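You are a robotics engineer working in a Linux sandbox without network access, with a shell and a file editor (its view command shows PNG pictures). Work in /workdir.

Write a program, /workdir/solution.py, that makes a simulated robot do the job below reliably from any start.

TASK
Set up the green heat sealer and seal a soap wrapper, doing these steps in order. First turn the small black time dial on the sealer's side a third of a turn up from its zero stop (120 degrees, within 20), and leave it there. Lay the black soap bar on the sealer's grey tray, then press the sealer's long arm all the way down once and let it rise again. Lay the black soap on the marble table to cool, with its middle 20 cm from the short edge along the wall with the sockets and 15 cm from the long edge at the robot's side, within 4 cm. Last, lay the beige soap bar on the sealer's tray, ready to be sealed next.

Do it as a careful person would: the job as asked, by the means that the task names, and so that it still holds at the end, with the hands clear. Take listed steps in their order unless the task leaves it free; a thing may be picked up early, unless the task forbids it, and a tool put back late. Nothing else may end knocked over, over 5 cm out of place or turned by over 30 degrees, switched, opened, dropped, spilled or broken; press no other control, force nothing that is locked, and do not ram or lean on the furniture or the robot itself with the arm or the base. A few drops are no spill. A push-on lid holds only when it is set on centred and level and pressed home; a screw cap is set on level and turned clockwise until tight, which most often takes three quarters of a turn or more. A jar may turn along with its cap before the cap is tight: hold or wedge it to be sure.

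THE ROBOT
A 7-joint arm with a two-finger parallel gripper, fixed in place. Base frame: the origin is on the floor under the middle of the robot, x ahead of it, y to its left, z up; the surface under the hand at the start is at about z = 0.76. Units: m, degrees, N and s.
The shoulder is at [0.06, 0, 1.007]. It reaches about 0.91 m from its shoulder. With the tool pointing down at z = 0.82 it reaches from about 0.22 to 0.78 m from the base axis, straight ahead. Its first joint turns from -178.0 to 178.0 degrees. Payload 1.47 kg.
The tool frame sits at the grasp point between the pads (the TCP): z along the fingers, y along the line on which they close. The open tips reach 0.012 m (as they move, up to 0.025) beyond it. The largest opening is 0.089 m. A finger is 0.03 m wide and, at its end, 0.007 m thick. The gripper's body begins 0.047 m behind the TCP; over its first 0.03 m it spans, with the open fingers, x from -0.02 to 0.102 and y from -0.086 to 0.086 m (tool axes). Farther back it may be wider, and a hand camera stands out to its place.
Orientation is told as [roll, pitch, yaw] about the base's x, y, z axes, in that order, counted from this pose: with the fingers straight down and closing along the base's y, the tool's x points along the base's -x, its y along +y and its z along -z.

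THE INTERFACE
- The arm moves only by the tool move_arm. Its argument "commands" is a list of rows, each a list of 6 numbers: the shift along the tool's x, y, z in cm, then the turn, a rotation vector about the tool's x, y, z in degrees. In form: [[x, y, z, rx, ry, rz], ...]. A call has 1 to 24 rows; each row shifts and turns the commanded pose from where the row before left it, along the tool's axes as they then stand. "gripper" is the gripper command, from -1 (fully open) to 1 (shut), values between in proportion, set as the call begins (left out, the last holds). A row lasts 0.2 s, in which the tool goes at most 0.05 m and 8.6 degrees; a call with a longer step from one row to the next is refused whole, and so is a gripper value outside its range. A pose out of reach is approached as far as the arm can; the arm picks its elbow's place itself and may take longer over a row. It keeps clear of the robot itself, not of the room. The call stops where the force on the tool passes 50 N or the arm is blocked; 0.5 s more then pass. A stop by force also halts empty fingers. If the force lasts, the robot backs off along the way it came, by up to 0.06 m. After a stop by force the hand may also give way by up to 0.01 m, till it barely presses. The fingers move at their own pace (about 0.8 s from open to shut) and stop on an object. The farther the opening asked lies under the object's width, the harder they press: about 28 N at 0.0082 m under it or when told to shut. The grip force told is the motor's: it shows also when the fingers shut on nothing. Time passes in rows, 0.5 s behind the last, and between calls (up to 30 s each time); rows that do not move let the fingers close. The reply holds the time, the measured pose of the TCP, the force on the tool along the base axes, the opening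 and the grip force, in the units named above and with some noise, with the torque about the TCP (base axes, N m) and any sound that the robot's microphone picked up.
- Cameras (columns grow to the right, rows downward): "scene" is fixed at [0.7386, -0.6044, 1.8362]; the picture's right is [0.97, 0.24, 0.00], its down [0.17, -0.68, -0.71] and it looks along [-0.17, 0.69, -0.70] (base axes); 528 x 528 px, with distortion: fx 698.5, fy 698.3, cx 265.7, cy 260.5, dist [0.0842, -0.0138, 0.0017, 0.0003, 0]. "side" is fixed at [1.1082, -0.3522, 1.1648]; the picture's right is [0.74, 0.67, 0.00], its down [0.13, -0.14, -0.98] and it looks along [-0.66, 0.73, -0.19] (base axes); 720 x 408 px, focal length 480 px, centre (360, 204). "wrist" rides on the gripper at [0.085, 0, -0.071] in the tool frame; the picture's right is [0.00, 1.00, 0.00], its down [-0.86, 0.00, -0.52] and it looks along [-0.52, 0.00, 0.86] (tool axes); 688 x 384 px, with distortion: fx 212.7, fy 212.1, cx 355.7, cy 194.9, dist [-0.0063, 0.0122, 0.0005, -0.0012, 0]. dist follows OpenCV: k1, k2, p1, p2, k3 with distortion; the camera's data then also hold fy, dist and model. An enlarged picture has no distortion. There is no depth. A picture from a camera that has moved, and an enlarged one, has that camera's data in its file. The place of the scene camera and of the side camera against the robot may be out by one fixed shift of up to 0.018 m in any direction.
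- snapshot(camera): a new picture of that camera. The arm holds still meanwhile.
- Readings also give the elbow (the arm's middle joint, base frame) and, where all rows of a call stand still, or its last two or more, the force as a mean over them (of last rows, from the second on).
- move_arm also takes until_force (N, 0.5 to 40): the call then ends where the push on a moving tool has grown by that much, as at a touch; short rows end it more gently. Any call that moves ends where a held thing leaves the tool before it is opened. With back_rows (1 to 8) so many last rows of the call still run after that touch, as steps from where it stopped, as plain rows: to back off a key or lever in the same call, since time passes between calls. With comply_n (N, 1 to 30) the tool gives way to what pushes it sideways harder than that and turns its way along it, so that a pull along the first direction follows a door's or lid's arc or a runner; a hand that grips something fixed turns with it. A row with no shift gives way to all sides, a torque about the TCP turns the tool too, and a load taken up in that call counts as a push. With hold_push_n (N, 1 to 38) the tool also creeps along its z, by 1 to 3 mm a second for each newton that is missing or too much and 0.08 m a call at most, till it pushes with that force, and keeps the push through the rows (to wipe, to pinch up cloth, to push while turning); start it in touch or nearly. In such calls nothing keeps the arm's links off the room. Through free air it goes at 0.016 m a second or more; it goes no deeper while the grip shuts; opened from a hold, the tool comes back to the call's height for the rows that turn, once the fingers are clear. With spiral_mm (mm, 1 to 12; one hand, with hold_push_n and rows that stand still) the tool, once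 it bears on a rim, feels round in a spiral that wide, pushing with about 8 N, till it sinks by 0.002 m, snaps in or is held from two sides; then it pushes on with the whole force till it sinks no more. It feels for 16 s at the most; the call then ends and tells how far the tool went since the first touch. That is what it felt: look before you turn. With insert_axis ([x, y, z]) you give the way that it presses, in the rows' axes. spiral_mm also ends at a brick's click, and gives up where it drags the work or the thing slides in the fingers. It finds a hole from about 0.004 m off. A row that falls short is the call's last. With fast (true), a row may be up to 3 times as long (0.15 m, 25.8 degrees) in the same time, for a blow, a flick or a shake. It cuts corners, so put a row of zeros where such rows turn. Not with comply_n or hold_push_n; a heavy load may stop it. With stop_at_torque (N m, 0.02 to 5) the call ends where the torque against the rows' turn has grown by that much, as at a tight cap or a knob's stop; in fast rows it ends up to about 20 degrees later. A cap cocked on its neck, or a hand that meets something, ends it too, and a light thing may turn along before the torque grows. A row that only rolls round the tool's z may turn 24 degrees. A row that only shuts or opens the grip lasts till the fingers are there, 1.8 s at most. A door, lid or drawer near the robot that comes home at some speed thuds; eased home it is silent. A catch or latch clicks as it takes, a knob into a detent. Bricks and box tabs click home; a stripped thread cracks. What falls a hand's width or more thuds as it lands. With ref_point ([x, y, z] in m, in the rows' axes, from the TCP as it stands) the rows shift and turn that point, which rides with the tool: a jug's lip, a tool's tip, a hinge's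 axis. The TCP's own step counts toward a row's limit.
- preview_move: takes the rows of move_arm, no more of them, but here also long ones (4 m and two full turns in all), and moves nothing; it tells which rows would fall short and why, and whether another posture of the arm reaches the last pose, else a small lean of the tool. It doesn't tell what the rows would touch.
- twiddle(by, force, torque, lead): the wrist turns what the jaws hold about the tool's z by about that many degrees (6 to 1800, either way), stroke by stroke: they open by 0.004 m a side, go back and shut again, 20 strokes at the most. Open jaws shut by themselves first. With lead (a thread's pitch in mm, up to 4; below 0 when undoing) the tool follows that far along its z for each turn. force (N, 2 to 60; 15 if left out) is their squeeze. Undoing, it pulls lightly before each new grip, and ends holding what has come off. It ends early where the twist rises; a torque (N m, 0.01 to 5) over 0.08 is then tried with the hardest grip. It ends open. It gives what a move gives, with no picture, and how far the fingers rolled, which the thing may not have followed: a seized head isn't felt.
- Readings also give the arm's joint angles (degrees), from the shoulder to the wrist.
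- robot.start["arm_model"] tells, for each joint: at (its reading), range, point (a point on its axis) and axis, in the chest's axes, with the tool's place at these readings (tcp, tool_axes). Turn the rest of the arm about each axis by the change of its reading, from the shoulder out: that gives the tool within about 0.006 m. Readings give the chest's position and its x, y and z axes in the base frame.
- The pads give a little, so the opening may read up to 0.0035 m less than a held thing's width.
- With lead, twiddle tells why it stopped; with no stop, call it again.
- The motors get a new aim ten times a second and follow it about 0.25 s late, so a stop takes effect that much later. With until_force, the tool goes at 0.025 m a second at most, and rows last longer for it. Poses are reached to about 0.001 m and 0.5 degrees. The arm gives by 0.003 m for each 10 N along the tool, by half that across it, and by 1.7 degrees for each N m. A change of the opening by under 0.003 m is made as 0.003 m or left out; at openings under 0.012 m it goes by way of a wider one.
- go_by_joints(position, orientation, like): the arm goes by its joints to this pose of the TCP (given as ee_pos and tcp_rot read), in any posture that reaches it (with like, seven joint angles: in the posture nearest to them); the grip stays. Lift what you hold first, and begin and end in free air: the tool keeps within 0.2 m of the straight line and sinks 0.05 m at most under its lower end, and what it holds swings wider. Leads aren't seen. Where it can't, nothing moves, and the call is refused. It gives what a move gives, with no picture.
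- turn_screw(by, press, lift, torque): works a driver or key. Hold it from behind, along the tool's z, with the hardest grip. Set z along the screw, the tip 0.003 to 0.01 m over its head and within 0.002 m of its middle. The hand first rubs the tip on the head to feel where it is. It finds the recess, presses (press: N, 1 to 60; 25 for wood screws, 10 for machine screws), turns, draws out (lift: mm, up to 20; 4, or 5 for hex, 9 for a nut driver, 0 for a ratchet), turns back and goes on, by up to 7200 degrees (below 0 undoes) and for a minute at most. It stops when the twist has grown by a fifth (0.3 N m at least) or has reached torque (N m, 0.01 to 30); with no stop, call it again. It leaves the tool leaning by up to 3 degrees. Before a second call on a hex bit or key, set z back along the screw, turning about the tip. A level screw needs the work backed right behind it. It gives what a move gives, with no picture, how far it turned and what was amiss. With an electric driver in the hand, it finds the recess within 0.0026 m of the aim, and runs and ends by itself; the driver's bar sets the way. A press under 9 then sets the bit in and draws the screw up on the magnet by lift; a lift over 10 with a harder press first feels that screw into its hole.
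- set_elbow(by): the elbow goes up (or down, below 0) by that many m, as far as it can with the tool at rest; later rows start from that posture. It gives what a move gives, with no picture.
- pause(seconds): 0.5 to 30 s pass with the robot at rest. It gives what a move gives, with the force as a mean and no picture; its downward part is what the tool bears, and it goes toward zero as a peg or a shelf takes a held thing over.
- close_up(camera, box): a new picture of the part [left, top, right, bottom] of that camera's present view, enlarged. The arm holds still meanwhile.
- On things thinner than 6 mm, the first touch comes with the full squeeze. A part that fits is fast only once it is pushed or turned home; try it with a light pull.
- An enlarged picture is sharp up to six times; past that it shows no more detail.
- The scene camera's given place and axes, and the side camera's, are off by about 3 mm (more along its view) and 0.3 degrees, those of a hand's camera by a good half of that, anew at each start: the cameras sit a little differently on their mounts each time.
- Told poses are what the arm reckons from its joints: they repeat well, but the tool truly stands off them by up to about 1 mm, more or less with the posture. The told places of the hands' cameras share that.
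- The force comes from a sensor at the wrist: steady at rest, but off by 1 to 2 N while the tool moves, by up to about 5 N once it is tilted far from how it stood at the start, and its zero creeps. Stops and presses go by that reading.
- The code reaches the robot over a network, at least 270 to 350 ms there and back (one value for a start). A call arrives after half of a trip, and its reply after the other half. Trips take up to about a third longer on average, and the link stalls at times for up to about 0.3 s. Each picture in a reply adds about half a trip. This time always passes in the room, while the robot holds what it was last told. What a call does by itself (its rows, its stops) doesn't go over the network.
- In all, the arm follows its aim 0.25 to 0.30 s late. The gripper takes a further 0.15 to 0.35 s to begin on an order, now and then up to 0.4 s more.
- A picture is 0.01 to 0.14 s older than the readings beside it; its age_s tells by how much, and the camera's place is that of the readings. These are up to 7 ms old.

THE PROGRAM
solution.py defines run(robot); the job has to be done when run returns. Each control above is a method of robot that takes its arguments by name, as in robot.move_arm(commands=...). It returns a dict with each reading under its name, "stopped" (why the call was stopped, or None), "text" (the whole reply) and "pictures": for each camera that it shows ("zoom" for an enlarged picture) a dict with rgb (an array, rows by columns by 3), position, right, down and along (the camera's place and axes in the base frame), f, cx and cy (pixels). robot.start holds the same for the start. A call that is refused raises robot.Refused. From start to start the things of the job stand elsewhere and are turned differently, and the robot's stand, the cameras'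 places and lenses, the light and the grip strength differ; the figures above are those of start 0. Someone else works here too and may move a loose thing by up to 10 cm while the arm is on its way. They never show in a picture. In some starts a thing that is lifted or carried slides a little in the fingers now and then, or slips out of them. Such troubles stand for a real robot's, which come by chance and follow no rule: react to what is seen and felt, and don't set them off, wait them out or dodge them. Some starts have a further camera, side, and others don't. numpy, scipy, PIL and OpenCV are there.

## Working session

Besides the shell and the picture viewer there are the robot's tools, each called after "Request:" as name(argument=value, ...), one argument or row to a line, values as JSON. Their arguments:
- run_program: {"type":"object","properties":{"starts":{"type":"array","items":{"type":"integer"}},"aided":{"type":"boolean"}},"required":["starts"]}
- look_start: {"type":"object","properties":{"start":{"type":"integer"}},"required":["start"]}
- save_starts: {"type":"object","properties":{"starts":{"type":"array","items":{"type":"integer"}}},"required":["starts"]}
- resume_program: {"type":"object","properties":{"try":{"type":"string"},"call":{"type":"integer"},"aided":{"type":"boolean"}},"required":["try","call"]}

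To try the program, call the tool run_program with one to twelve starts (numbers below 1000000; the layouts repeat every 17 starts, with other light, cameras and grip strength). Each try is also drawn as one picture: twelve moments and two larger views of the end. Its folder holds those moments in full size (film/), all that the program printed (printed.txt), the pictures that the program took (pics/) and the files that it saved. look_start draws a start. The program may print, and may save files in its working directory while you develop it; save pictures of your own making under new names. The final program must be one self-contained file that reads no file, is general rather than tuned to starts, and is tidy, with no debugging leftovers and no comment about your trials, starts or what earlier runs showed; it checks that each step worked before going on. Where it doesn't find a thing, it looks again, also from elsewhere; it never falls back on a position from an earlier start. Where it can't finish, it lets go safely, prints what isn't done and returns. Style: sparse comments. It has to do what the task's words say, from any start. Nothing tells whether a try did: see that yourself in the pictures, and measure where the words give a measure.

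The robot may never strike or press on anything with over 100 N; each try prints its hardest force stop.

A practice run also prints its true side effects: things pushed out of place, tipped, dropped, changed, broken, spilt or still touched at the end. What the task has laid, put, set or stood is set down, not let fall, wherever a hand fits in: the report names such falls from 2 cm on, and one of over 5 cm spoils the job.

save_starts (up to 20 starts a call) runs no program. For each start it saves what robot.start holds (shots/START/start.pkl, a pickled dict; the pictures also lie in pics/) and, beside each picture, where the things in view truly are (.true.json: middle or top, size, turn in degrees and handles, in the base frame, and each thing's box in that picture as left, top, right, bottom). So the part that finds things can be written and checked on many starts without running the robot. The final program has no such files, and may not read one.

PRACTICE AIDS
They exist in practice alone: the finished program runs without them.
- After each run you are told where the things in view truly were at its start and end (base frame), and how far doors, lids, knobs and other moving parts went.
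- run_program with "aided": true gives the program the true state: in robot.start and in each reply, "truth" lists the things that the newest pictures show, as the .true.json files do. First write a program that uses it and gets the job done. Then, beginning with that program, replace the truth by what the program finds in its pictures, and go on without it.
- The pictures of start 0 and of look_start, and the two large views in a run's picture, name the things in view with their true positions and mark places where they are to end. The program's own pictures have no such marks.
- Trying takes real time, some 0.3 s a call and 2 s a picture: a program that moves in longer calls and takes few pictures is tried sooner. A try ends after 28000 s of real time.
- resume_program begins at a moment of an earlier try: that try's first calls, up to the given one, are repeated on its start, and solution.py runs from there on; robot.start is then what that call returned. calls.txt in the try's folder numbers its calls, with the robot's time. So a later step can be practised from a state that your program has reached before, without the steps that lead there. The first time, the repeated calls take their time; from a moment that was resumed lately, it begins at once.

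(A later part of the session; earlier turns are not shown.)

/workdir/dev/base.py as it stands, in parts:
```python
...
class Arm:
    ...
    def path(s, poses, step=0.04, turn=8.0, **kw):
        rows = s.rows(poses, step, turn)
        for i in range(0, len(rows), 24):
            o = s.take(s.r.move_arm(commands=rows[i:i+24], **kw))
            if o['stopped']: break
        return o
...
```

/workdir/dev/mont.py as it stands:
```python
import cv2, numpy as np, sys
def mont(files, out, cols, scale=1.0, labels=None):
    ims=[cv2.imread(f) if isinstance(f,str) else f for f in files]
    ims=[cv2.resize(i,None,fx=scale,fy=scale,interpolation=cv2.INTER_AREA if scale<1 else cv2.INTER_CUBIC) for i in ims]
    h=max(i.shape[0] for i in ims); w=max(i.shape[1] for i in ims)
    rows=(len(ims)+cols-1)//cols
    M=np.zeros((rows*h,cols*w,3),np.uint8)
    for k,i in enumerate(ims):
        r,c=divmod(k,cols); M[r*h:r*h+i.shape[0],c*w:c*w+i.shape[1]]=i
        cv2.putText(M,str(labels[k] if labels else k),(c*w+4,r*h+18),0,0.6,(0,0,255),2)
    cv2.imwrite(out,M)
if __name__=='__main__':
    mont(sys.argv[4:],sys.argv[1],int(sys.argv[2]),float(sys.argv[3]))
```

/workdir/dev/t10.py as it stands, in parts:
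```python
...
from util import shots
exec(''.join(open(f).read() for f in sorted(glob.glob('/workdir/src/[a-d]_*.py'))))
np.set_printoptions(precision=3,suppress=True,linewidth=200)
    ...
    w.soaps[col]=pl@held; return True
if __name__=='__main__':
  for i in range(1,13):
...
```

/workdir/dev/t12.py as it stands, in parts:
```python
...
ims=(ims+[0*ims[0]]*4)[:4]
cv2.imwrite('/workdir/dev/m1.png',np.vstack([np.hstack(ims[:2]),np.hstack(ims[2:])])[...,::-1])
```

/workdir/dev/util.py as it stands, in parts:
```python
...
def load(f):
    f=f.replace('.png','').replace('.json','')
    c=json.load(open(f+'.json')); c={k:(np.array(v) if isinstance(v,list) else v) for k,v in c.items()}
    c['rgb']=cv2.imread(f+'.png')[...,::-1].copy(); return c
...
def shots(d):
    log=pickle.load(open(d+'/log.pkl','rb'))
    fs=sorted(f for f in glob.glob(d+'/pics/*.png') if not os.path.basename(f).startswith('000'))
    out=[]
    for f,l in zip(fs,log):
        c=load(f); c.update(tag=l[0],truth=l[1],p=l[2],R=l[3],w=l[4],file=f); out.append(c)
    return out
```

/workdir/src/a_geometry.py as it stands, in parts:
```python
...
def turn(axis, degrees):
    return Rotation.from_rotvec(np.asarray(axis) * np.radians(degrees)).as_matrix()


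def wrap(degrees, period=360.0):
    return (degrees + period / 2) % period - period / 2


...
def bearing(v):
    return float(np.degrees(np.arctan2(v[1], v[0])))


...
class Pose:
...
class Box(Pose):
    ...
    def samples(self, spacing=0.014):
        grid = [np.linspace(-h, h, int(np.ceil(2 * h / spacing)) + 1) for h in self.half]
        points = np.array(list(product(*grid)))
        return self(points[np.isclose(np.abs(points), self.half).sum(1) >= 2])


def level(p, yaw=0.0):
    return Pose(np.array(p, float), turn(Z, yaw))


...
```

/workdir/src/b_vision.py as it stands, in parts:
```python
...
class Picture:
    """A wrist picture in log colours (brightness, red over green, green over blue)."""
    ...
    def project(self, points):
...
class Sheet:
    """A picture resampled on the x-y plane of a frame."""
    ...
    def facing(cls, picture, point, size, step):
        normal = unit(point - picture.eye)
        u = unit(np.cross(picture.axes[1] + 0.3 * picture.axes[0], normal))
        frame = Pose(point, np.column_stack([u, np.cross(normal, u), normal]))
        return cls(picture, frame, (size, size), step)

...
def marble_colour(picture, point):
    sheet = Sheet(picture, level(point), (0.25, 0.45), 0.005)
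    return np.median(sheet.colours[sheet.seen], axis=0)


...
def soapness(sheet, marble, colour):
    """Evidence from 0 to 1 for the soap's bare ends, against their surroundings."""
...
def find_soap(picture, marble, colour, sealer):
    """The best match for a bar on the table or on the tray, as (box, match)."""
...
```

```bash
cd /workdir && for s in 8 9 5 10; do echo == $s; grep -E '^ +#(1[6-9]|2[0-8]) ' runs/012_start$s/dev.log | cut -c1-150; done; grep -n -E "^ *[<>] (pick|transfer|locate|lay|aim)|find_soap \['beige" runs/011_start5/dev.log | tail -50 | cut -c1-170
```

```text
== 8
      #16 move_ 1  t 32.2 [0.6615, 0.2222, 0.8023] F [0.0, -0.3, 0.1] w 0.0345 0.0 q [-6, 37, 31, 112, 52, -1, 45]  
      #17 move_ 1 {'gripper': 0.69} t 33.9 [0.663, 0.222, 0.8032] F [1.05, -0.15, 0.63] w 0.0221 25.1 q [-6, 37, 32, 112, 52, -1, 45]  
      #18 move_ 11 {'until_force': 20} t 36.9 [0.6731, 0.2219, 0.8054] F [4.8, -0.5, 0.0] w 0.0221 24.4 q [10, 50, 2, 73, 28, 65, 90]  
      #19 move_ 1 {'gripper': 0.24} t 39.2 [0.6731, 0.2219, 0.8054] F [0.46, -0.16, 0.58] w 0.0336 0.0 q [10, 50, 2, 72, 28, 65, 90]  
    #20 move_ 6  t 41.5 [0.6624, 0.2221, 0.8035] F [0.0, -0.5, 0.0] w 0.0336 0.0 q [-3, 36, 28, 112, 54, 1, 44]  
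      #21 move_ 1 {'gripper': 0.69} t 43.9 [0.6626, 0.2223, 0.804] F [-0.17, -0.26, 0.42] w 0.0221 22.6 q [-3, 36, 28, 112, 55, 1, 44]  
      #22 move_ 11 {'until_force': 20} t 46.9 [0.6733, 0.222, 0.8063] F [2.8, -1.4, 1.8] w 0.0221 22.0 q [11, 50, 1, 72, 28, 65, 90]  
      #23 move_ 1 {'gripper': 0.24} t 48.4 [0.672, 0.2227, 0.8061] F [0.78, -0.57, 1.0] w 0.0336 0.1 q [11, 50, 1, 73, 28, 65, 90]  
    #24 move_ 6  t 50.6 [0.662, 0.223, 0.8039] F [-0.2, 0.0, -0.1] w 0.0336 0.0 q [-2, 36, 28, 112, 57, 1, 42]  
      #25 move_ 1 {'gripper': 0.69} t 52.1 [0.6625, 0.2231, 0.8042] F [0.34, -0.11, 0.27] w 0.0221 23.0 q [-2, 36, 27, 111, 57, 1, 42]  
      #26 move_ 11 {'until_force': 20} t 55.2 [0.6733, 0.223, 0.8066] F [6.6, 2.0, 0.9] w 0.0221 22.4 q [12, 50, 0, 73, 29, 65, 90]  
      #27 move_ 1 {'gripper': 0.24} t 57.5 [0.6732, 0.223, 0.8065] F [1.18, 0.18, 0.76] w 0.0336 0.1 q [12, 50, 0, 73, 29, 65, 90]  
    #28 move_ 4  t 59.2 [0.6778, 0.2058, 0.8417] F [0.1, -0.5, 0.4] w 0.0336 0.1 q [10, 48, 0, 70, 28, 70, 90]  
== 9
      #16 move_ 1  t 34.3 [0.6137, 0.2735, 0.8018] F [-1.4, 1.2, 0.2] w 0.034 0.0 q [-4, 36, 37, 120, 43, -10, 58]  
      #17 move_ 1 {'gripper': 0.69} t 37.3 [0.6133, 0.2733, 0.8013] F [-1.47, 1.39, 0.25] w 0.022 27.8 q [-4, 36, 36, 120, 44, -10, 59]  
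      #18 move_ 10 {'until_force': 20} t 40.3 [0.622, 0.2727, 0.8032] F [0.8, -1.4, 0.1] w 0.022 27.5 q [13, 42, 6, 87, 28, 56, 94]  
      #19 move_ 1 {'gripper': 0.24} t 42.6 [0.6221, 0.2729, 0.8037] F [-0.17, -0.89, -0.77] w 0.0336 0.1 q [13, 42, 6, 86, 28, 56, 94]  
    #20 move_ 6  t 44.7 [0.6118, 0.2734, 0.8018] F [-1.6, 1.9, -0.3] w 0.0336 0.0 q [-3, 36, 37, 119, 50, -10, 53]  
      #21 move_ 1 {'gripper': 0.69} t 46.4 [0.6128, 0.2733, 0.8024] F [-0.69, 1.32, 0.38] w 0.0224 23.3 q [-4, 36, 37, 119, 50, -10, 53]  
      #22 move_ 10 {'until_force': 20} t 49.3 [0.6225, 0.2726, 0.804] F [1.1, -0.9, 0.7] w 0.022 23.0 q [17, 42, 1, 86, 32, 57, 92]  
      #23 move_ 1 {'gripper': 0.24} t 50.9 [0.6221, 0.2728, 0.8039] F [-0.08, -0.81, 0.22] w 0.034 0.1 q [17, 42, 1, 86, 32, 57, 91]  
    #24 move_ 6  t 53.1 [0.612, 0.2737, 0.8021] F [-1.0, 1.3, 0.0] w 0.034 0.1 q [-1, 35, 36, 117, 62, -8, 42]  
      #25 move_ 1 {'gripper': 0.69} t 54.6 [0.6125, 0.274, 0.8027] F [-0.33, 1.39, 0.38] w 0.0224 22.0 q [-1, 35, 36, 117, 62, -8, 42]  
      #26 move_ 10 {'until_force': 20} t 57.5 [0.6223, 0.2732, 0.8042] F [5.1, 0.8, -0.3] w 0.022 27.4 q [20, 42, -4, 86, 35, 59, 90]  
      #27 move_ 1 {'gripper': 0.24} t 60.1 [0.6223, 0.2732, 0.8042] F [0.73, -0.41, 0.49] w 0.0336 0.2 q [20, 42, -4, 86, 35, 59, 90]  
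    #28 move_ 4  t 61.8 [0.6283, 0.2559, 0.8398] F [-0.4, -0.9, -0.3] w 0.0336 0.0 q [19, 40, -4, 84, 34, 63, 91]  
== 5
      #16 move_ 1  t 32.4 [0.613, 0.2737, 0.8014] F [-1.1, -0.4, -2.1] w 0.034 0.0 q [-4, 36, 37, 120, 45, -9, 57]  
      #17 move_ 1 {'gripper': 0.69} t 34.3 [0.613, 0.2733, 0.8013] F [-1.15, -0.58, -1.78] w 0.0225 24.9 q [-5, 36, 38, 120, 45, -10, 57]  
      #18 move_ 10 {'until_force': 20} t 37.2 [0.6219, 0.2728, 0.803] F [-1.1, -2.9, 1.3] w 0.022 24.8 q [14, 42, 6, 87, 28, 56, 93]  
      #19 move_ 1 {'gripper': 0.24} t 38.6 [0.6216, 0.2734, 0.803] F [-0.91, -1.16, 0.67] w 0.0335 0.1 q [14, 42, 6, 87, 28, 56, 93]  
    #20 move_ 6  t 40.9 [0.6125, 0.2732, 0.8014] F [-0.9, -0.7, -2.3] w 0.0335 0.0 q [-3, 36, 37, 119, 51, -10, 51]  
      #21 move_ 1 {'gripper': 0.69} t 42.5 [0.6128, 0.2737, 0.8021] F [-0.62, -0.52, -1.64] w 0.0225 23.5 q [-3, 36, 37, 119, 51, -10, 51]  
      #22 move_ 10 {'until_force': 20} t 45.3 [0.6222, 0.2732, 0.8042] F [1.0, 0.7, 1.5] w 0.022 22.7 q [17, 42, 1, 86, 32, 57, 91]  
      #23 move_ 1 {'gripper': 0.24} t 46.7 [0.6221, 0.2732, 0.804] F [-0.27, 0.12, 0.83] w 0.034 0.1 q [17, 42, 1, 86, 32, 57, 91]  
    #24 move_ 6  t 48.7 [0.6114, 0.2752, 0.8018] F [-1.6, 0.4, -1.8] w 0.034 0.2 q [-2, 36, 37, 117, 63, -9, 40]  
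      #25 move_ 1 {'gripper': 0.69} t 50.1 [0.612, 0.2737, 0.8029] F [-0.56, -0.6, -1.28] w 0.022 24.7 q [-2, 36, 37, 117, 63, -9, 40]  
      #26 move_ 10 {'until_force': 20} t 52.9 [0.6219, 0.2731, 0.8048] F [2.3, -0.7, 3.1] w 0.022 25.0 q [22, 42, -5, 87, 36, 58, 89]  
      #27 move_ 1 {'gripper': 0.24} t 54.8 [0.6218, 0.2731, 0.8046] F [-0.02, 0.13, 1.1] w 0.0335 0.0 q [22, 42, -5, 87, 36, 58, 89]  
    #28 move_ 5  t 56.6 [0.6273, 0.2569, 0.8394] F [-0.9, 0.1, 0.5] w 0.0335 0.1 q [20, 39, -6, 86, 34, 62, 90]  
== 10
      #16 move_ 1  t 33.5 [0.6111, 0.1732, 0.8012] F [-0.4, 0.1, 0.1] w 0.0336 0.1 q [-11, 29, 33, 121, 82, 2, 15]  
      #17 move_ 1 {'gripper': 0.69} t 35.1 [0.613, 0.1729, 0.8026] F [1.86, 0.4, 0.4] w 0.0224 24.8 q [-11, 29, 33, 120, 81, 3, 16]  
      #18 move_ 10 {'until_force': 20} t 38.0 [0.6227, 0.1724, 0.8042] F [0.7, -0.4, -0.1] w 0.0224 24.3 q [7, 38, 2, 92, 29, 60, 83]  
      #19 move_ 1 {'gripper': 0.24} t 39.5 [0.6226, 0.1724, 0.8042] F [0.17, -0.1, -0.11] w 0.0339 0.1 q [7, 38, 2, 92, 29, 59, 83]  
    #20 move_ 6  t 41.6 [0.613, 0.173, 0.8034] F [-0.1, 0.3, -0.3] w 0.0339 0.0 q [-14, 29, 36, 121, 78, 2, 19]  
      #21 move_ 1 {'gripper': 0.69} t 43.7 [0.6127, 0.173, 0.803] F [-0.12, 0.11, -0.03] w 0.0224 27.5 q [-13, 29, 35, 121, 77, 2, 19]  
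      #22 move_ 10 {'until_force': 20} t 46.7 [0.6229, 0.1727, 0.805] F [2.8, -1.0, -1.0] w 0.0221 27.5 q [6, 38, 3, 92, 28, 60, 84]  
      #23 move_ 1 {'gripper': 0.24} t 48.3 [0.6218, 0.1731, 0.8051] F [1.19, -0.26, -0.48] w 0.0339 0.1 q [6, 38, 3, 92, 28, 59, 84]  
    #24 move_ 6  t 50.6 [0.6123, 0.1728, 0.8033] F [-0.2, 0.1, 0.1] w 0.0339 0.1 q [-13, 29, 35, 121, 78, 2, 18]  
      #25 move_ 1 {'gripper': 0.69} t 52.3 [0.6126, 0.1731, 0.8034] F [0.44, 0.08, 0.45] w 0.0221 21.9 q [-13, 29, 35, 121, 78, 2, 18]  
      #26 move_ 10 {'until_force': 20} t 55.2 [0.6227, 0.1724, 0.8051] F [4.3, -0.5, -1.0] w 0.0221 27.9 q [6, 38, 3, 92, 28, 60, 84]  
      #27 move_ 1 {'gripper': 0.24} t 57.7 [0.6226, 0.1725, 0.8051] F [0.77, -0.1, -0.07] w 0.0336 0.1 q [6, 38, 3, 92, 28, 60, 84]  
    #28 move_ 5  t 59.6 [0.6289, 0.1557, 0.841] F [-0.2, -0.1, 0.1] w 0.0336 0.0 q [5, 36, 2, 89, 27, 65, 85]  
91:    > transfer black <[ 0.3855 -0.0898  0.7881] h0.6 t10.0 l-0.0 w0.055 o0.077>
92:      > pick black <[ 0.3855 -0.0898  0.7881] h0.6 t10.0 l-0.0 w0.055 o0.077>
97:        < find_soap ['beige'] (<[0.4813 0.0288 0.7718] h4.8 t-0.0 l0.0>, 0.3744)
101:        < find_soap ['beige'] (None, 0.0000)
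107:      < pick ['black'] <[ 0.3838 -0.0908  0.7878] h1.9 t10.0 l0.0 w0.055 o0.077>
108:      > lay black <[ 0.3838 -0.0908  0.7878] h1.9 t10.0 l0.0 w0.055 o0.077>
114:        < find_soap ['beige'] (None, 0.0000)
120:      < lay ['black'] True
127:      < find_soap ['beige'] (None, 0.0000)
128:    < transfer ['black'] <[0.743  0.2283 0.8298] h30.3 t-0.0 l0.0>
137:      < find_soap ['beige'] (<[0.489  0.034  0.7873] h-4.3 t-0.0 l90.0>, 0.4779)
160:    < find_soap ['beige'] (<[0.4807 0.0205 0.7718] h4.0 t-0.0 l0.0>, 0.4861)
166:    > transfer black <[0.7404 0.2256 0.8479] h29.0 t26.0 l0.0 w0.055 o0.077>
167:      > pick black <[0.7404 0.2256 0.8479] h29.0 t26.0 l0.0 w0.055 o0.077>
172:        < find_soap ['beige'] (None, 0.0000)
176:        < find_soap ['beige'] (None, 0.0000)
182:      < pick ['black'] <[0.738  0.2254 0.8479] h29.4 t26.0 l0.0 w0.055 o0.077>
183:      > lay black <[0.738  0.2254 0.8479] h29.4 t26.0 l0.0 w0.055 o0.077>
189:        < find_soap ['beige'] (None, 0.0000)
195:      < lay ['black'] True
202:      < find_soap ['beige'] (None, 0.0000)
203:    < transfer ['black'] <[0.3618 0.2489 0.7718] h120.3 t-0.0 l0.0>
207:    > transfer beige <[0.4802 0.0218 0.7881] h1.8 t10.0 l0.0 w0.055 o0.077>
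208:      > pick beige <[0.4802 0.0218 0.7881] h1.8 t10.0 l0.0 w0.055 o0.077>
213:        < find_soap ['beige'] (<[0.4813 0.0197 0.7718] h3.3 t-0.0 l0.0>, 0.7754)
217:        < find_soap ['beige'] (<[0.4804 0.0208 0.7718] h5.5 t-0.0 l0.0>, 0.5629)
224:      < find_soap ['beige'] (<[0.4818 0.0197 0.7718] h3.1 t-0.0 l0.0>, 0.7993)
226:    > transfer beige <[0.4678 0.0189 0.7878] h3.1 t10.0 l-0.0 w0.055 o0.077>
227:      > pick beige <[0.4678 0.0189 0.7878] h3.1 t10.0 l-0.0 w0.055 o0.077>
232:        < find_soap ['beige'] (<[0.4813 0.0199 0.7718] h2.7 t-0.0 l0.0>, 0.7884)
236:        < find_soap ['beige'] (<[0.4822 0.0202 0.7718] h5.2 t-0.0 l0.0>, 0.4933)
243:      < find_soap ['beige'] (<[0.4819 0.0206 0.7718] h3.1 t-0.0 l0.0>, 0.7938)
245:    > transfer beige <[0.4844 0.0207 0.7882] h3.1 t-12.0 l0.0 w0.055 o0.077>
246:      > pick beige <[0.4844 0.0207 0.7882] h3.1 t-12.0 l0.0 w0.055 o0.077>
251:        < find_soap ['beige'] (<[0.4818 0.0193 0.7718] h3.7 t-0.0 l0.0>, 0.7617)
255:        < find_soap ['beige'] (<[0.4811 0.0196 0.7718] h4.5 t-0.0 l0.0>, 0.7703)
259:        < find_soap ['beige'] (None, 0.0000)
261:      < pick ['beige'] <[0.4835 0.0198 0.7882] h4.5 t-12.0 l0.0 w0.055 o0.077>
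262:      > lay beige <[0.4835 0.0198 0.7882] h4.5 t-12.0 l0.0 w0.055 o0.077>
274:      < lay ['beige'] True
281:      < find_soap ['beige'] (<[0.755  0.2264 0.8298] h44.9 t-0.0 l0.0>, 0.4201)
282:      > locate beige
287:        < find_soap ['beige'] (None, 0.0000)
292:        < find_soap ['beige'] (<[0.7564 0.2306 0.8298] h44.1 t-0.0 l0.0>, 0.8320)
293:      < locate ['beige'] <[0.7564 0.2306 0.8298] h44.1 t-0.0 l0.0>
294:    < transfer ['beige'] <[0.7564 0.2306 0.8298] h44.1 t-0.0 l0.0>
296:  > locate black
301:    < find_soap ['beige'] (None, 0.0000)
302:  < locate ['black'] <[0.3663 0.2509 0.7718] h120.3 t-0.0 l0.0>
309:    < find_soap ['beige'] (<[0.7567 0.2312 0.8298] h44.0 t-0.0 l0.0>, 0.8460)
```

```bash
cd /workdir && cat dev/base.py dev/util.py dev/stats.py | head -90; ls runs/011_start5/pics | grep png | tr '\n' ' '; sed -n 207,225p runs/011_start5/dev.log | cut -c1-200
```

```text
import numpy as np, cv2, pickle
from scipy.spatial.transform import Rotation as Rot
from scipy.optimize import least_squares

R0 = np.diag([-1.0, 1.0, -1.0])
def rot(axis, deg):
    a = np.asarray(axis, float)
    return Rot.from_rotvec(a / np.linalg.norm(a) * np.radians(deg)).as_matrix()
def from_rpy(rpy): return Rot.from_euler('xyz', rpy, degrees=True).as_matrix() @ R0
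def to_rpy(R): return Rot.from_matrix(R @ R0).as_euler('xyz', degrees=True)
def hand(heading, tilt=0.0):
    return rot([0,0,1], heading) @ rot([0,1,0], -tilt) @ np.diag([1.0,-1.0,-1.0])

class Kin:
    def __init__(s, start):
        m = start['arm_model']
        s.at = np.array(m['at']); s.lim = np.array(m['range'])
        c = np.array(start['chest position'])
        s.pt = np.array(m['point']) + c; s.ax = np.array(m['axis']); s.ax /= np.linalg.norm(s.ax,axis=1)[:,None]
        s.tcp = np.array(m['tcp']) + c; s.R = np.array(m['tool_axes']).T
    def fk(s, q):
        R = np.eye(3); t = np.zeros(3); pts=[]
        Rs = Rot.from_rotvec(s.ax*np.radians(np.asarray(q)-s.at)[:,None]).as_matrix()
        for Ri, p in zip(Rs, s.pt):
            pts.append(R@p+t)
            t = t + R @ (p - Ri @ p); R = R @ Ri
        return R @ s.tcp + t, R @ s.R, np.array(pts)
    def ik(s, p, R, q0=None):
        az = np.degrees(np.arctan2(p[1], p[0]-s.pt[0][0]))
        h = np.degrees(np.arctan2(R[0,1], -R[1,1]))
        if q0 is None: q0 = np.array([az, 0, 0, 90, 0, 80, np.clip((az-h+180)%360-180,-170,170)])
        def f(q):
            pp, RR, _ = s.fk(q)
            return np.r_[(pp-p)*1000, Rot.from_matrix(RR@R.T).as_rotvec()*300, 0.01*q[2]]
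        r = least_squares(f, q0, bounds=(s.lim[:,0], s.lim[:,1]))
        return r.x, np.linalg.norm(r.fun[:6])

class Arm:
    def __init__(s, robot):
        s.r = robot; s.kin = Kin(robot.start); s.take(robot.start)
    def take(s, o):
        s.o = o; s.p = np.array(o['ee_pos'], float); s.R = from_rpy(o['tcp_rot']); return o
    def rows(s, poses, step=0.04, turn=8.0):
        out = []; p, R = s.p, s.R
        for p1, R1 in poses:
            p1 = np.asarray(p1, float)
            rv = Rot.from_matrix(R.T @ R1).as_rotvec()
            n = max(1, int(np.ceil(max(np.linalg.norm(p1-p)/step, np.degrees(np.linalg.norm(rv))/turn))))
            d = (p1-p)/n; dR = Rot.from_rotvec(rv/n).as_matrix()
            for _ in range(n):
                out.append([*map(float, R.T@d*100), *map(float, np.degrees(rv/n))]); R = R@dR
            p, R = p1, R1
        return out
    def path(s, poses, step=0.04, turn=8.0, **kw):
        rows = s.rows(poses, step, turn)
        for i in range(0, len(rows), 24):
            o = s.take(s.r.move_arm(commands=rows[i:i+24], **kw))
            if o['stopped']: break
        return o
    def move(s, p, R=None, **kw): return s.path([(p, s.R if R is None else R)], **kw)
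    def joints(s, p, R):
        q, e = s.kin.ik(np.array(p), R)
        return s.take(s.r.go_by_joints(position=[float(v) for v in p], orientation=[float(v) for v in to_rpy(R)], like=[float(v) for v in q]))

def project(c, P):
    P = np.asarray(P, float); d = P - np.array(c['position'])
    z = d @ np.array(c['along']); x = d @ np.array(c['right'])/z; y = d @ np.array(c['down'])/z
    if c.get('dist') is not None:
        k1,k2,p1,p2,k3 = c['dist']; r2 = x*x+y*y; g = 1+r2*(k1+r2*(k2+r2*k3))
        x, y = x*g+2*p1*x*y+p2*(r2+2*x*x), y*g+p1*(r2+2*y*y)+2*p2*x*y
    return np.stack([c['f']*x+c['cx'], c.get('fy',c['f'])*y+c['cy']], -1)
def ray(c, uv):
    uv = np.asarray(uv, float)
    xd = (uv[...,0]-c['cx'])/c['f']; yd = (uv[...,1]-c['cy'])/c.get('fy',c['f']); x,y = xd,yd
    if c.get('dist') is not None:
        k1,k2,p1,p2,k3 = c['dist']
        for _ in range(20):
            r2 = x*x+y*y; g = 1+r2*(k1+r2*(k2+r2*k3))
            x, y = (xd-2*p1*x*y-p2*(r2+2*x*x))/g, (yd-p1*(r2+2*y*y)-2*p2*x*y)/g
    return x[...,None]*np.array(c['right'])+y[...,None]*np.array(c['down'])+np.array(c['along'])
def hit(c, uv, axis, val):
    d = ray(c, uv); o = np.array(c['position'])
    return o + d*((val-o[axis])/d[...,axis])[...,None]
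import sys, json, glob, os
sys.path.insert(0,'/workdir/dev')
from base import *
from mont import mont
def load(f):
    f=f.replace('.png','').replace('.json','')
    c=json.load(open(f+'.json')); c={k:(np.array(v) if isinstance(v,list) else v) for k,v in c.items()}
000_scene.png 000_side.png 000_wrist.png 004_wrist.png 006_wrist.png 010_wrist.png 011_zoom.png 013_wrist.png 014_zoom.png 039_wrist.png 040_zoom.png 053_wrist.png 054_zoom.png 058_wrist.png 061_wrist.png 065_wrist.png 070_wrist.png 078_wrist.png 081_wrist.png 098_wrist.png 100_wrist.png 102_wrist.png 106_wrist.png 111_wrist.png 119_wrist.png 121_wrist.png 123_wrist.png 128_wrist.png 130_wrist.png 132_wrist.png 137_wrist.png 139_wrist.png 141_wrist.png 145_wrist.png 149_wrist.png 157_wrist.png 160_wrist.png 162_wrist.png 164_wrist.png 166_wrist.png     > transfer beige <[0.4802 0.0218 0.7881] h1.8 t10.0 l0.0 w0.055 o0.077>
      > pick beige <[0.4802 0.0218 0.7881] h1.8 t10.0 l0.0 w0.055 o0.077>
        > travel <[0.4802 0.0218 0.8881] h1.8 t10.0 l0.0 w0.055 o0.077> 0.0770
          #95 move_ 19 {'gripper': -0.73} t 197.6 [0.4803, 0.0219, 0.8869] F [0.5, -0.1, -0.5] w 0.0772 q [-38, -12, 41, 144, 13, 36, -8]  
        #96 snapshot [('sealer time', 118.7), ('soap bar', [0.364, 0.249, 0.772], 120.0, 0), ('sealer arm', 22.0), ('soap bar', [0.48, 0.018, 0.772], -177.0, 0)]
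        < find_soap ['black'] (<[0.3645 0.2515 0.7718] h121.3 t-0.0 l0.0>, 0.8206)
        < find_soap ['beige'] (<[0.4813 0.0197 0.7718] h3.3 t-0.0 l0.0>, 0.7754)
        #97 move_ 5  t 200.2 [0.4796, 0.0201, 0.8226] F [0.6, -0.1, -0.5] w 0.0772 q [-40, 0, 43, 148, 0, 22, 0]  
        #98 snapshot [('sealer time', 118.7), ('soap bar', [0.364, 0.249, 0.772], 120.0, 0), ('sealer arm', 22.0), ('soap bar', [0.48, 0.018, 0.772], -177.0, 0)]
        < find_soap ['black'] (None, 0.0000)
        < find_soap ['beige'] (<[0.4804 0.0208 0.7718] h5.5 t-0.0 l0.0>, 0.5629)
      > rise 0.0770
        #99 move_ 1 {'gripper': -0.73} t 202.1 [0.4796, 0.0203, 0.8228] F [0.49, -0.19, -0.49] w 0.0772 q [-40, 0, 43, 148, 0, 22, 0]  
        #100 move_ 3  t 203.6 [0.4793, 0.0194, 0.8582] F [0.6, -0.2, -0.6] w 0.0772 q [-38, -7, 41, 146, 10, 30, -8]  
        #101 move_ 2  t 204.8 [0.4799, 0.0202, 0.9234] F [0.6, -0.3, -0.6] w 0.0772 q [-38, -17, 40, 141, 17, 43, -13]  
      #102 snapshot [('sealer time', 118.7), ('soap bar', [0.364, 0.249, 0.772], 120.0, 0), ('sealer arm', 22.0), ('soap bar', [0.48, 0.018, 0.772], -177.0, 0)]
      < find_soap ['black'] (<[0.3645 0.2513 0.7718] h120.4 t-0.0 l0.0>, 0.8132)
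      < find_soap ['beige'] (<[0.4818 0.0197 0.7718] h3.1 t-0.0 l0.0>, 0.7993)
    < plan_grasp ['beige'] <[0.4678 0.0189 0.7878] h3.1 t10.0 l-0.0 w0.055 o0.077>
```

```bash
cd /workdir && cat dev/util.py | sed -n 5,40p; cat > dev/v1.py <<'EOF'
import sys; sys.path.insert(0,'/workdir/dev'); sys.path.insert(0,'/workdir')
from util import *
import importlib.util
src=''.join(open('/workdir/src/'+f).read() for f in sorted(os.listdir('/workdir/src')) if f.endswith('.py'))
import types; S=types.ModuleType('S'); sys.modules['S']=S; exec(src,S.__dict__)
def pics(run):
    L=pickle.load(open(run+'/log.pkl','rb'))
    fs=sorted(f for f in glob.glob(run+'/pics/*.png') if '/000_' not in f)
    assert len(fs)==len(L),(len(fs),len(L))
    out={}
    for f,(name,truth,p,R,w) in zip(fs,L):
        c=json.load(open(f.replace('.png','.json'))); c['rgb']=cv2.imread(f)[...,::-1]
        out[os.path.basename(f)[:3]]=(S.Picture(c,S.Pose(p,R),w),c,truth)
    return out
if __name__=='__main__':
    P=pics('/workdir/runs/011_start5')
    marble=S.marble_colour(P['004'][0],[0.42,0.03,0.76]); print(marble)
    rows=[]
    for k,spot in (('119',(0.48,0.018,0.772)),('121',(0.48,0.018,0.772)),('157',(0.756,0.23,0.83)),('098',(0.48,0.018,0.772))):
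        pic,c,_=P[k]
        sh=S.Sheet.facing(pic,np.array(spot),0.2,0.0007)
        px=pic.project(sh.points).astype(np.float32)
        rgb=cv2.remap(np.ascontiguousarray(c['rgb'][...,::-1]),px,None,cv2.INTER_LINEAR)
        l,r,y=np.moveaxis(sh.colours-marble,-1,0)
        sh1=S.Sheet.facing(pic,np.array(spot),0.2,0.0007)
        ev=S.soapness(sh1,marble,'beige')
        g=lambda a:cv2.cvtColor(np.clip(a*255,0,255).astype(np.uint8),cv2.COLOR_GRAY2BGR)
        rows.append(np.hstack([rgb,g(y*3+0.4),g(r*3+0.4),g(ev)]))
    cv2.imwrite('/workdir/dev/m1.png',np.vstack(rows))
EOF
python dev/v1.py
```

```text
def load(f):
    f=f.replace('.png','').replace('.json','')
    c=json.load(open(f+'.json')); c={k:(np.array(v) if isinstance(v,list) else v) for k,v in c.items()}
    c['rgb']=cv2.imread(f+'.png')[...,::-1].copy(); return c
def rect(c, axis, val, r0, r1, res, grid=0.01):
    ax=[i for i in range(3) if i!=axis]
    a=np.arange(r0[0],r0[1],res); b=np.arange(r1[1],r1[0],-res)
    A,B=np.meshgrid(a,b); P=np.zeros(A.shape+(3,)); P[...,ax[0]]=A; P[...,ax[1]]=B; P[...,axis]=val
    uv=project(c,P).astype(np.float32)
    im=cv2.remap(c['rgb'][...,::-1],uv[...,0],uv[...,1],cv2.INTER_CUBIC).copy()
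    if grid:
        ov=im.copy()
        for g in np.arange(np.ceil(r0[0]/grid-1e-6)*grid,r0[1],grid):
            x=int(round((g-r0[0])/res)); cv2.line(ov,(x,0),(x,im.shape[0]),(255,0,0),1); cv2.putText(im,'%d'%round(g*1000),(x+1,10),0,0.33,(0,0,255),1);cv2.putText(ov,'%d'%round(g*1000),(x+1,10),0,0.33,(0,0,255),1)
        for g in np.arange(np.ceil(r1[0]/grid-1e-6)*grid,r1[1],grid):
            y=int(round((r1[1]-g)/res)); cv2.line(ov,(0,y),(im.shape[1],y),(255,0,0),1); cv2.putText(im,'%d'%round(g*1000),(0,y-1),0,0.33,(0,0,255),1);cv2.putText(ov,'%d'%round(g*1000),(0,y-1),0,0.33,(0,0,255),1)
        im=cv2.addWeighted(im,0.7,ov,0.3,0)
    return im
def tri(obs):
    A=np.zeros((3,3)); b=np.zeros(3)
    for c,uv in obs:
        d=ray(c,np.array(uv,float)); d/=np.linalg.norm(d); M=np.eye(3)-np.outer(d,d); A+=M; b+=M@c['position']
    p=np.linalg.solve(A,b); return p,[np.round(project(c,p)-uv,1) for c,uv in obs]
def shots(d):
    log=pickle.load(open(d+'/log.pkl','rb'))
    fs=sorted(f for f in glob.glob(d+'/pics/*.png') if not os.path.basename(f).startswith('000'))
    out=[]
    for f,l in zip(fs,log):
        c=load(f); c.update(tag=l[0],truth=l[1],p=l[2],R=l[3],w=l[4],file=f); out.append(c)
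    return out
[5.047431   0.09297168 0.11731847]
```

View /workdir/dev/m1.png

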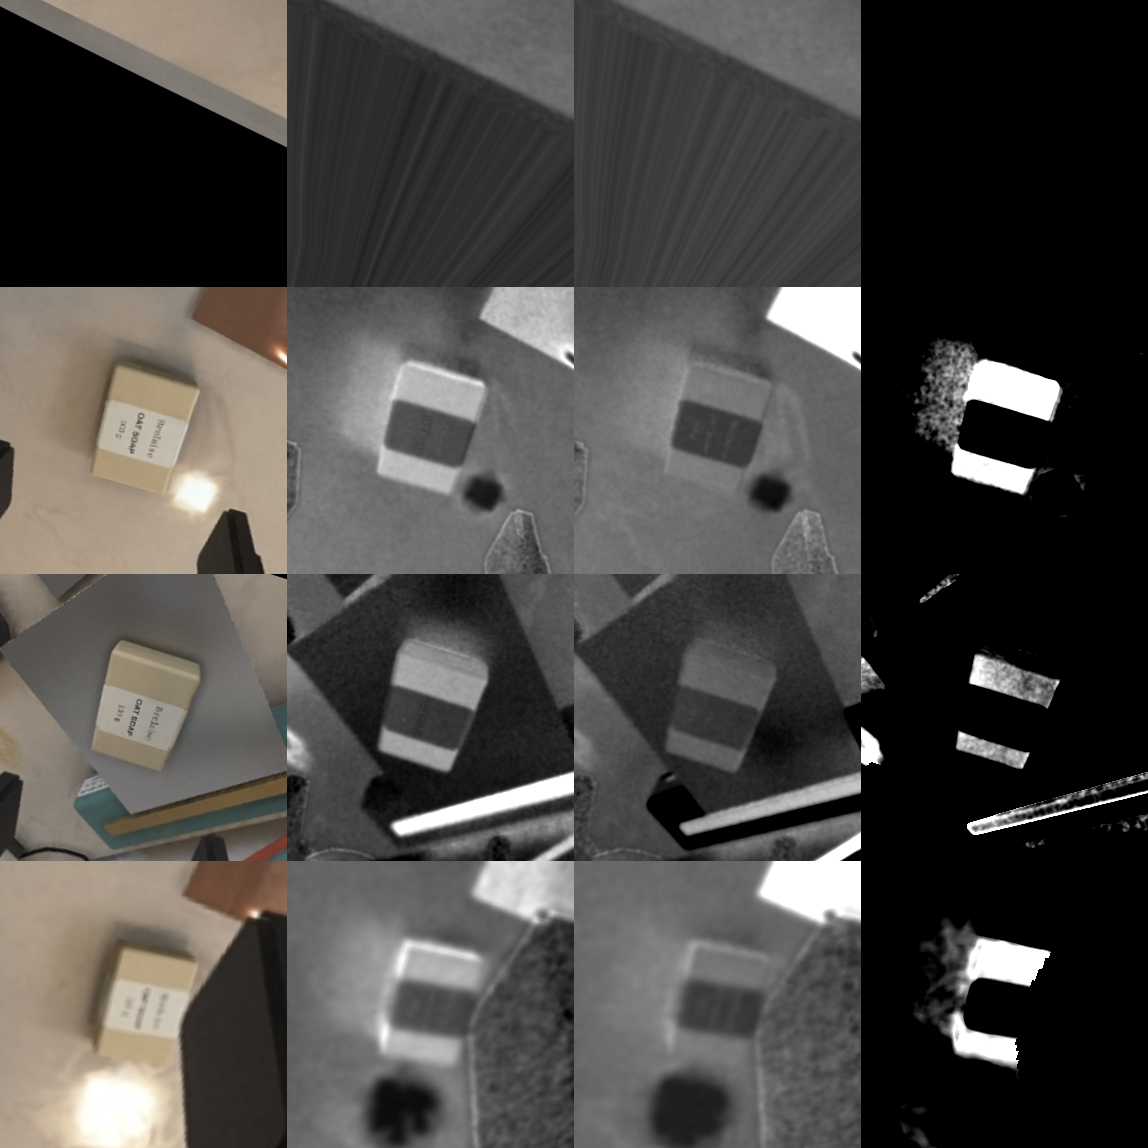

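```bash
cd /workdir && cat > dev/cache.py <<'EOF'
import sys; sys.path.insert(0,'/workdir/dev')
from v1 import *
items=[]
for run in sorted(glob.glob('/workdir/runs/009_*')+glob.glob('/workdir/runs/01[01]_*')):
    try: L=pickle.load(open(run+'/log.pkl','rb'))
    except Exception as e: print(run,e); continue
    fs=sorted(f for f in glob.glob(run+'/pics/*.png') if '/000_' not in f)
    if len(fs)!=len(L): print(run,'len',len(fs),len(L)); continue
    for f,(name,truth,p,R,w) in zip(fs,L):
        if name=='snapshot': items.append((run,f,truth,p,R,w))
print(len(items)); print(items[0][2])
pickle.dump(items,open('/workdir/dev/items.pkl','wb'))
EOF
python dev/cache.py | cut -c1-1800; cat dev/stats.py; ls shots | tr '\n' ' '
```

```text
746
[{'name': 'sealer time dial', 'centre': [0.67, 0.242, 0.79], 'handles': [[0.67, 0.24, 0.79]], 'moves': 'turns', 'axis': [0.0, 1.0, 0.0], 'pivot': [0.67, 0.25, 0.79], 'now': 0.0, 'shut_open': [0.0, 240.0]}, {'name': 'soap bar', 'centre': [0.549, 0.014, 0.772], 'size': [0.08, 0.055, 0.024], 'yaw': 1.0, 'tilt': 0, 'foot_top_z': [0.76, 0.784]}, {'name': 'sealer tray', 'top': [0.805, 0.221, 0.818], 'size': [0.124, 0.18], 'yaw': 0.0}, {'name': 'sealer arm', 'centre': [0.793, 0.29, 0.912], 'handles': [[0.865, 0.29, 0.971]], 'moves': 'turns', 'axis': [0.0, -1.0, 0.0], 'pivot': [0.635, 0.29, 0.845], 'now': 22.0, 'shut_open': [22.0, 0.0]}, {'name': 'soap bar', 'centre': [0.552, 0.193, 0.772], 'size': [0.08, 0.055, 0.024], 'yaw': 72.0, 'tilt': 0, 'foot_top_z': [0.76, 0.784]}]
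"""Match of find_soap against its error, from dev logs."""
import sys,glob,re,numpy as np
rows=[]
for pat in sys.argv[1:]:
  for f in glob.glob('/workdir/runs/%s_start*/dev.log'%pat):
    tr=[]
    for l in open(f):
        if 'snapshot' in l:
            n=l.split()[0]; tr=[(np.array(eval(m[0])),float(m[2])) for m in re.findall(r"'soap bar', (\[[^\]]*\]), ([-0-9.]+), ([0-9]+)",l)]
        m=re.search(r"find_soap \['(\w+)'\] \(<\[([^\]]*)\] h(\S+) t(\S+) l(\S+)>, ([0-9.]+)",l)
        if m and float(m[6])>0.3:
            p=np.array(m[2].split(),float); e=min([np.linalg.norm(p-t[0]) for t in tr]+[1])
            rows.append((m[1],float(m[6]),e,abs(float(m[4]))+abs(float(m[5]))>0.5,f.split('/')[-2],n))
for c in ('black','beige'):
  for ask in (False,True):
    print(c,'askew' if ask else 'flat')
    for lo,hi in ((.3,.5),(.5,.55),(.55,.6),(.6,.65),(.65,.7),(.7,.75),(.75,1)):
        e=np.array([r[2] for r in rows if r[0]==c and r[3]==ask and lo<r[1]<=hi])
        if len(e): print('  %.2f-%.2f n=%d  <6mm %d  6-12 %d  12-30 %d  false %d'%(lo,hi,len(e),(e<.006).sum(),((e>=.006)&(e<.012)).sum(),((e>=.012)&(e<.03)).sum(),(e>=.03).sum()))
print([(r[0],r[1],round(r[2],3),r[4],r[5]) for r in rows if r[1]>0.55 and r[2]>0.012][:24])
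0 1 10 11 12 13 14 15 16 2 3 4 5 6 7 8 9 
```

```bash
cd /workdir && cat > dev/bench.py <<'EOF'
import sys,os; os.environ['OMP_NUM_THREADS']='1'; os.environ['OPENBLAS_NUM_THREADS']='1'; sys.path.insert(0,'/workdir/dev')
from v1 import *
from multiprocessing import Pool
cv2.setNumThreads(1)
items=pickle.load(open('/workdir/dev/items.pkl','rb'))
colour=sys.argv[1]; tag=sys.argv[2]
if len(sys.argv)>3: exec(open(sys.argv[3]).read(),S.__dict__)
def pic(it):
    run,f,truth,p,R,w=it
    c=json.load(open(f.replace('.png','.json'))); c['rgb']=cv2.imread(f)[...,::-1]
    return S.Picture(c,S.Pose(p,R),w)
def dorun(run):
    its=[i for i in items if i[0]==run]; marble=S.marble_colour(pic(its[0]),[0.42,0.03,0.76])
    sealer=S.level([t for t in its[0][2] if t['name']=='sealer time dial'][0]['pivot'])
    bars=[t for t in its[0][2] if t['name']=='soap bar']; last={'black':np.array(bars[0]['centre']),'beige':np.array(bars[-1]['centre'])}
    out=[]
    for it in its:
        P=pic(it); bars=[t for t in it[2] if t['name']=='soap bar']; mine=None
        if len(bars)==2: mine=bars[colour=='beige']; last={'black':np.array(bars[0]['centre']),'beige':np.array(bars[1]['centre'])}
        elif bars:
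            c=np.array(bars[0]['centre']); k=min(last,key=lambda k:np.linalg.norm(last[k]-c)); last[k]=c
            mine=bars[0] if k==colour else None
        vis=0;d=0
        if mine:
            b=S.Box(np.array(mine['centre']),S.turn(S.Z,mine['yaw']),S.SOAP/2); px=P.project(b.samples(0.01))
            ok=np.all((px>=0)&(px<P.size-1),1); q=np.clip(px,0,P.size-1).astype(int)
            vis=(ok&(P.open_view[q[:,1],q[:,0]]>0)).mean(); d=np.linalg.norm(b.p-P.eye)
        s,m=S.find_soap(P,marble,colour,sealer)
        e=np.linalg.norm(s.p-mine['centre']) if (s is not None and mine) else 1
        ey=abs(S.wrap(S.bearing(s.R[:,0])-mine['yaw'],180)) if (s is not None and mine) else 0
        out.append((it[1],vis,d,float(m),e,ey,mine['centre'] if mine else None,None if s is None else s.p))
    return out
if __name__=='__main__':
    with Pool(2) as p: res=sum(p.map(dorun,sorted({i[0] for i in items}),1),[])
    pickle.dump(res,open('/workdir/dev/res_%s_%s.pkl'%(colour,tag),'wb'))
    for nm,sel in (('table near',lambda r:r[6][2]<0.78 and r[2]<0.3),('table far',lambda r:r[6][2]<0.78 and r[2]>=0.3),('tray',lambda r:abs(r[6][2]-0.83)<0.002)):
        a=np.array([r[3:6] for r in res if r[1]>0.95 and sel(r)]); g=a[a[:,0]>0.6]
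        print(nm,len(a),'found',len(g),'match pct5/25/50',np.round(np.percentile(a[:,0],[5,25,50]),2),'err mm 50/95/max',np.round(1000*np.percentile(g[:,1],[50,95,100]),1),'yaw',np.round(np.percentile(g[:,2],[50,95,100]),1))
    print('false',[(r[0][14:-10].replace('/pics',''),round(r[3],2),round(r[4],3),round(r[1],2)) for r in res if r[3]>0.5 and r[4]>0.012])
    print('missed',[(r[0][14:-10].replace('/pics',''),round(r[3],2),round(r[2],2)) for r in res if r[3]<0.6 and r[1]>0.95][:60])
EOF
time python dev/bench.py beige base
```

```text
table near 98 found 89 match pct5/25/50 [0.27 0.75 0.79] err mm 50/95/max [ 1.9  7.  16.9] yaw [0.4 2.2 7.5]
table far 60 found 60 match pct5/25/50 [0.75 0.79 0.82] err mm 50/95/max [2.5 7.2 8.6] yaw [0.5 1.7 5.6]
tray 129 found 128 match pct5/25/50 [0.8  0.82 0.83] err mm 50/95/max [1.1 3.3 5. ] yaw [0.3 1.  2.5]
false [('009_start3/133', 0.75, np.float64(0.026), np.float64(0.67)), ('009_start3/198', 0.82, np.float64(0.019), np.float64(0.72)), ('009_start3/231', 0.8, np.float64(0.012), np.float64(0.69)), ('009_start3/237', 0.82, np.float64(0.02), np.float64(0.69)), ('009_start3/256', 0.81, np.float64(0.02), np.float64(0.7)), ('009_start3/275', 0.74, np.float64(0.027), np.float64(0.69)), ('009_start5/075', 0.63, np.float64(0.017), np.float64(1.0)), ('010_start13/126', 0.61, np.float64(0.019), np.float64(0.42)), ('010_start6/132', 0.66, np.float64(0.021), np.float64(0.53)), ('011_start16/006', 0.52, np.float64(0.024), np.float64(0.67)), ('011_start16/069', 0.51, np.float64(0.025), np.float64(0.62)), ('011_start16/121', 0.64, np.float64(0.021), np.float64(0.55)), ('011_start8/271', 0.65, np.float64(0.018), np.float64(0.61))]
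missed [('009_start3/013', 0.0, np.float64(0.27)), ('009_start3/039', 0.0, np.float64(0.27)), ('009_start5/058', 0.32, np.float64(0.24)), ('010_start3/013', 0.0, np.float64(0.27)), ('010_start3/039', 0.0, np.float64(0.27)), ('011_start5/058', 0.37, np.float64(0.23)), ('011_start5/123', 0.57, np.float64(0.15)), ('011_start5/132', 0.5, np.float64(0.15)), ('011_start5/145', 0.0, np.float64(0.12)), ('011_start5/157', 0.42, np.float64(0.2))]
real	1m28.999s
user	2m45.555s
sys	0m5.040s
```

```bash
cd /workdir && cat > dev/v2.py <<'EOF'
import sys; sys.path.insert(0,'/workdir/dev')
names=sys.argv[1].split(','); sys.argv=['x','beige','x']+sys.argv[2:]
from bench import *
res={r[0]:r for r in pickle.load(open('/workdir/dev/res_beige_base.pkl','rb'))}
rows=[]
for n in names:
    run,k=n.split('/'); it=[i for i in items if i[1].endswith('%s/pics/%s_wrist.png'%(run,k))][0]
    first=[i for i in items if i[0]==it[0]][0]; marble=S.marble_colour(pic(first),[0.42,0.03,0.76]); P=pic(it)
    sh=S.Sheet.facing(P,np.array(res[it[1]][6]),0.17,0.001); px=P.project(sh.points).astype(np.float32)
    rgb=cv2.remap(cv2.imread(it[1]),px,None,cv2.INTER_LINEAR); l,r,y=np.moveaxis(sh.colours-marble,-1,0)
    g=lambda a:cv2.cvtColor(np.clip(a*255,0,255).astype(np.uint8),cv2.COLOR_GRAY2BGR)
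    rows.append(np.vstack([rgb,g(y*3+0.4),g(r*3+0.4),g((y-np.abs(r-0.01))*3+0.4),g(S.soapness(sh,marble,'beige'))]))
cv2.imwrite('/workdir/dev/m1.png',np.hstack(rows))
EOF
python dev/v2.py 010_start3/013,009_start5/058,009_start5/075,011_start5/123,011_start5/132,011_start5/145,011_start5/157,010_start13/126
```

```text
(no output)
```

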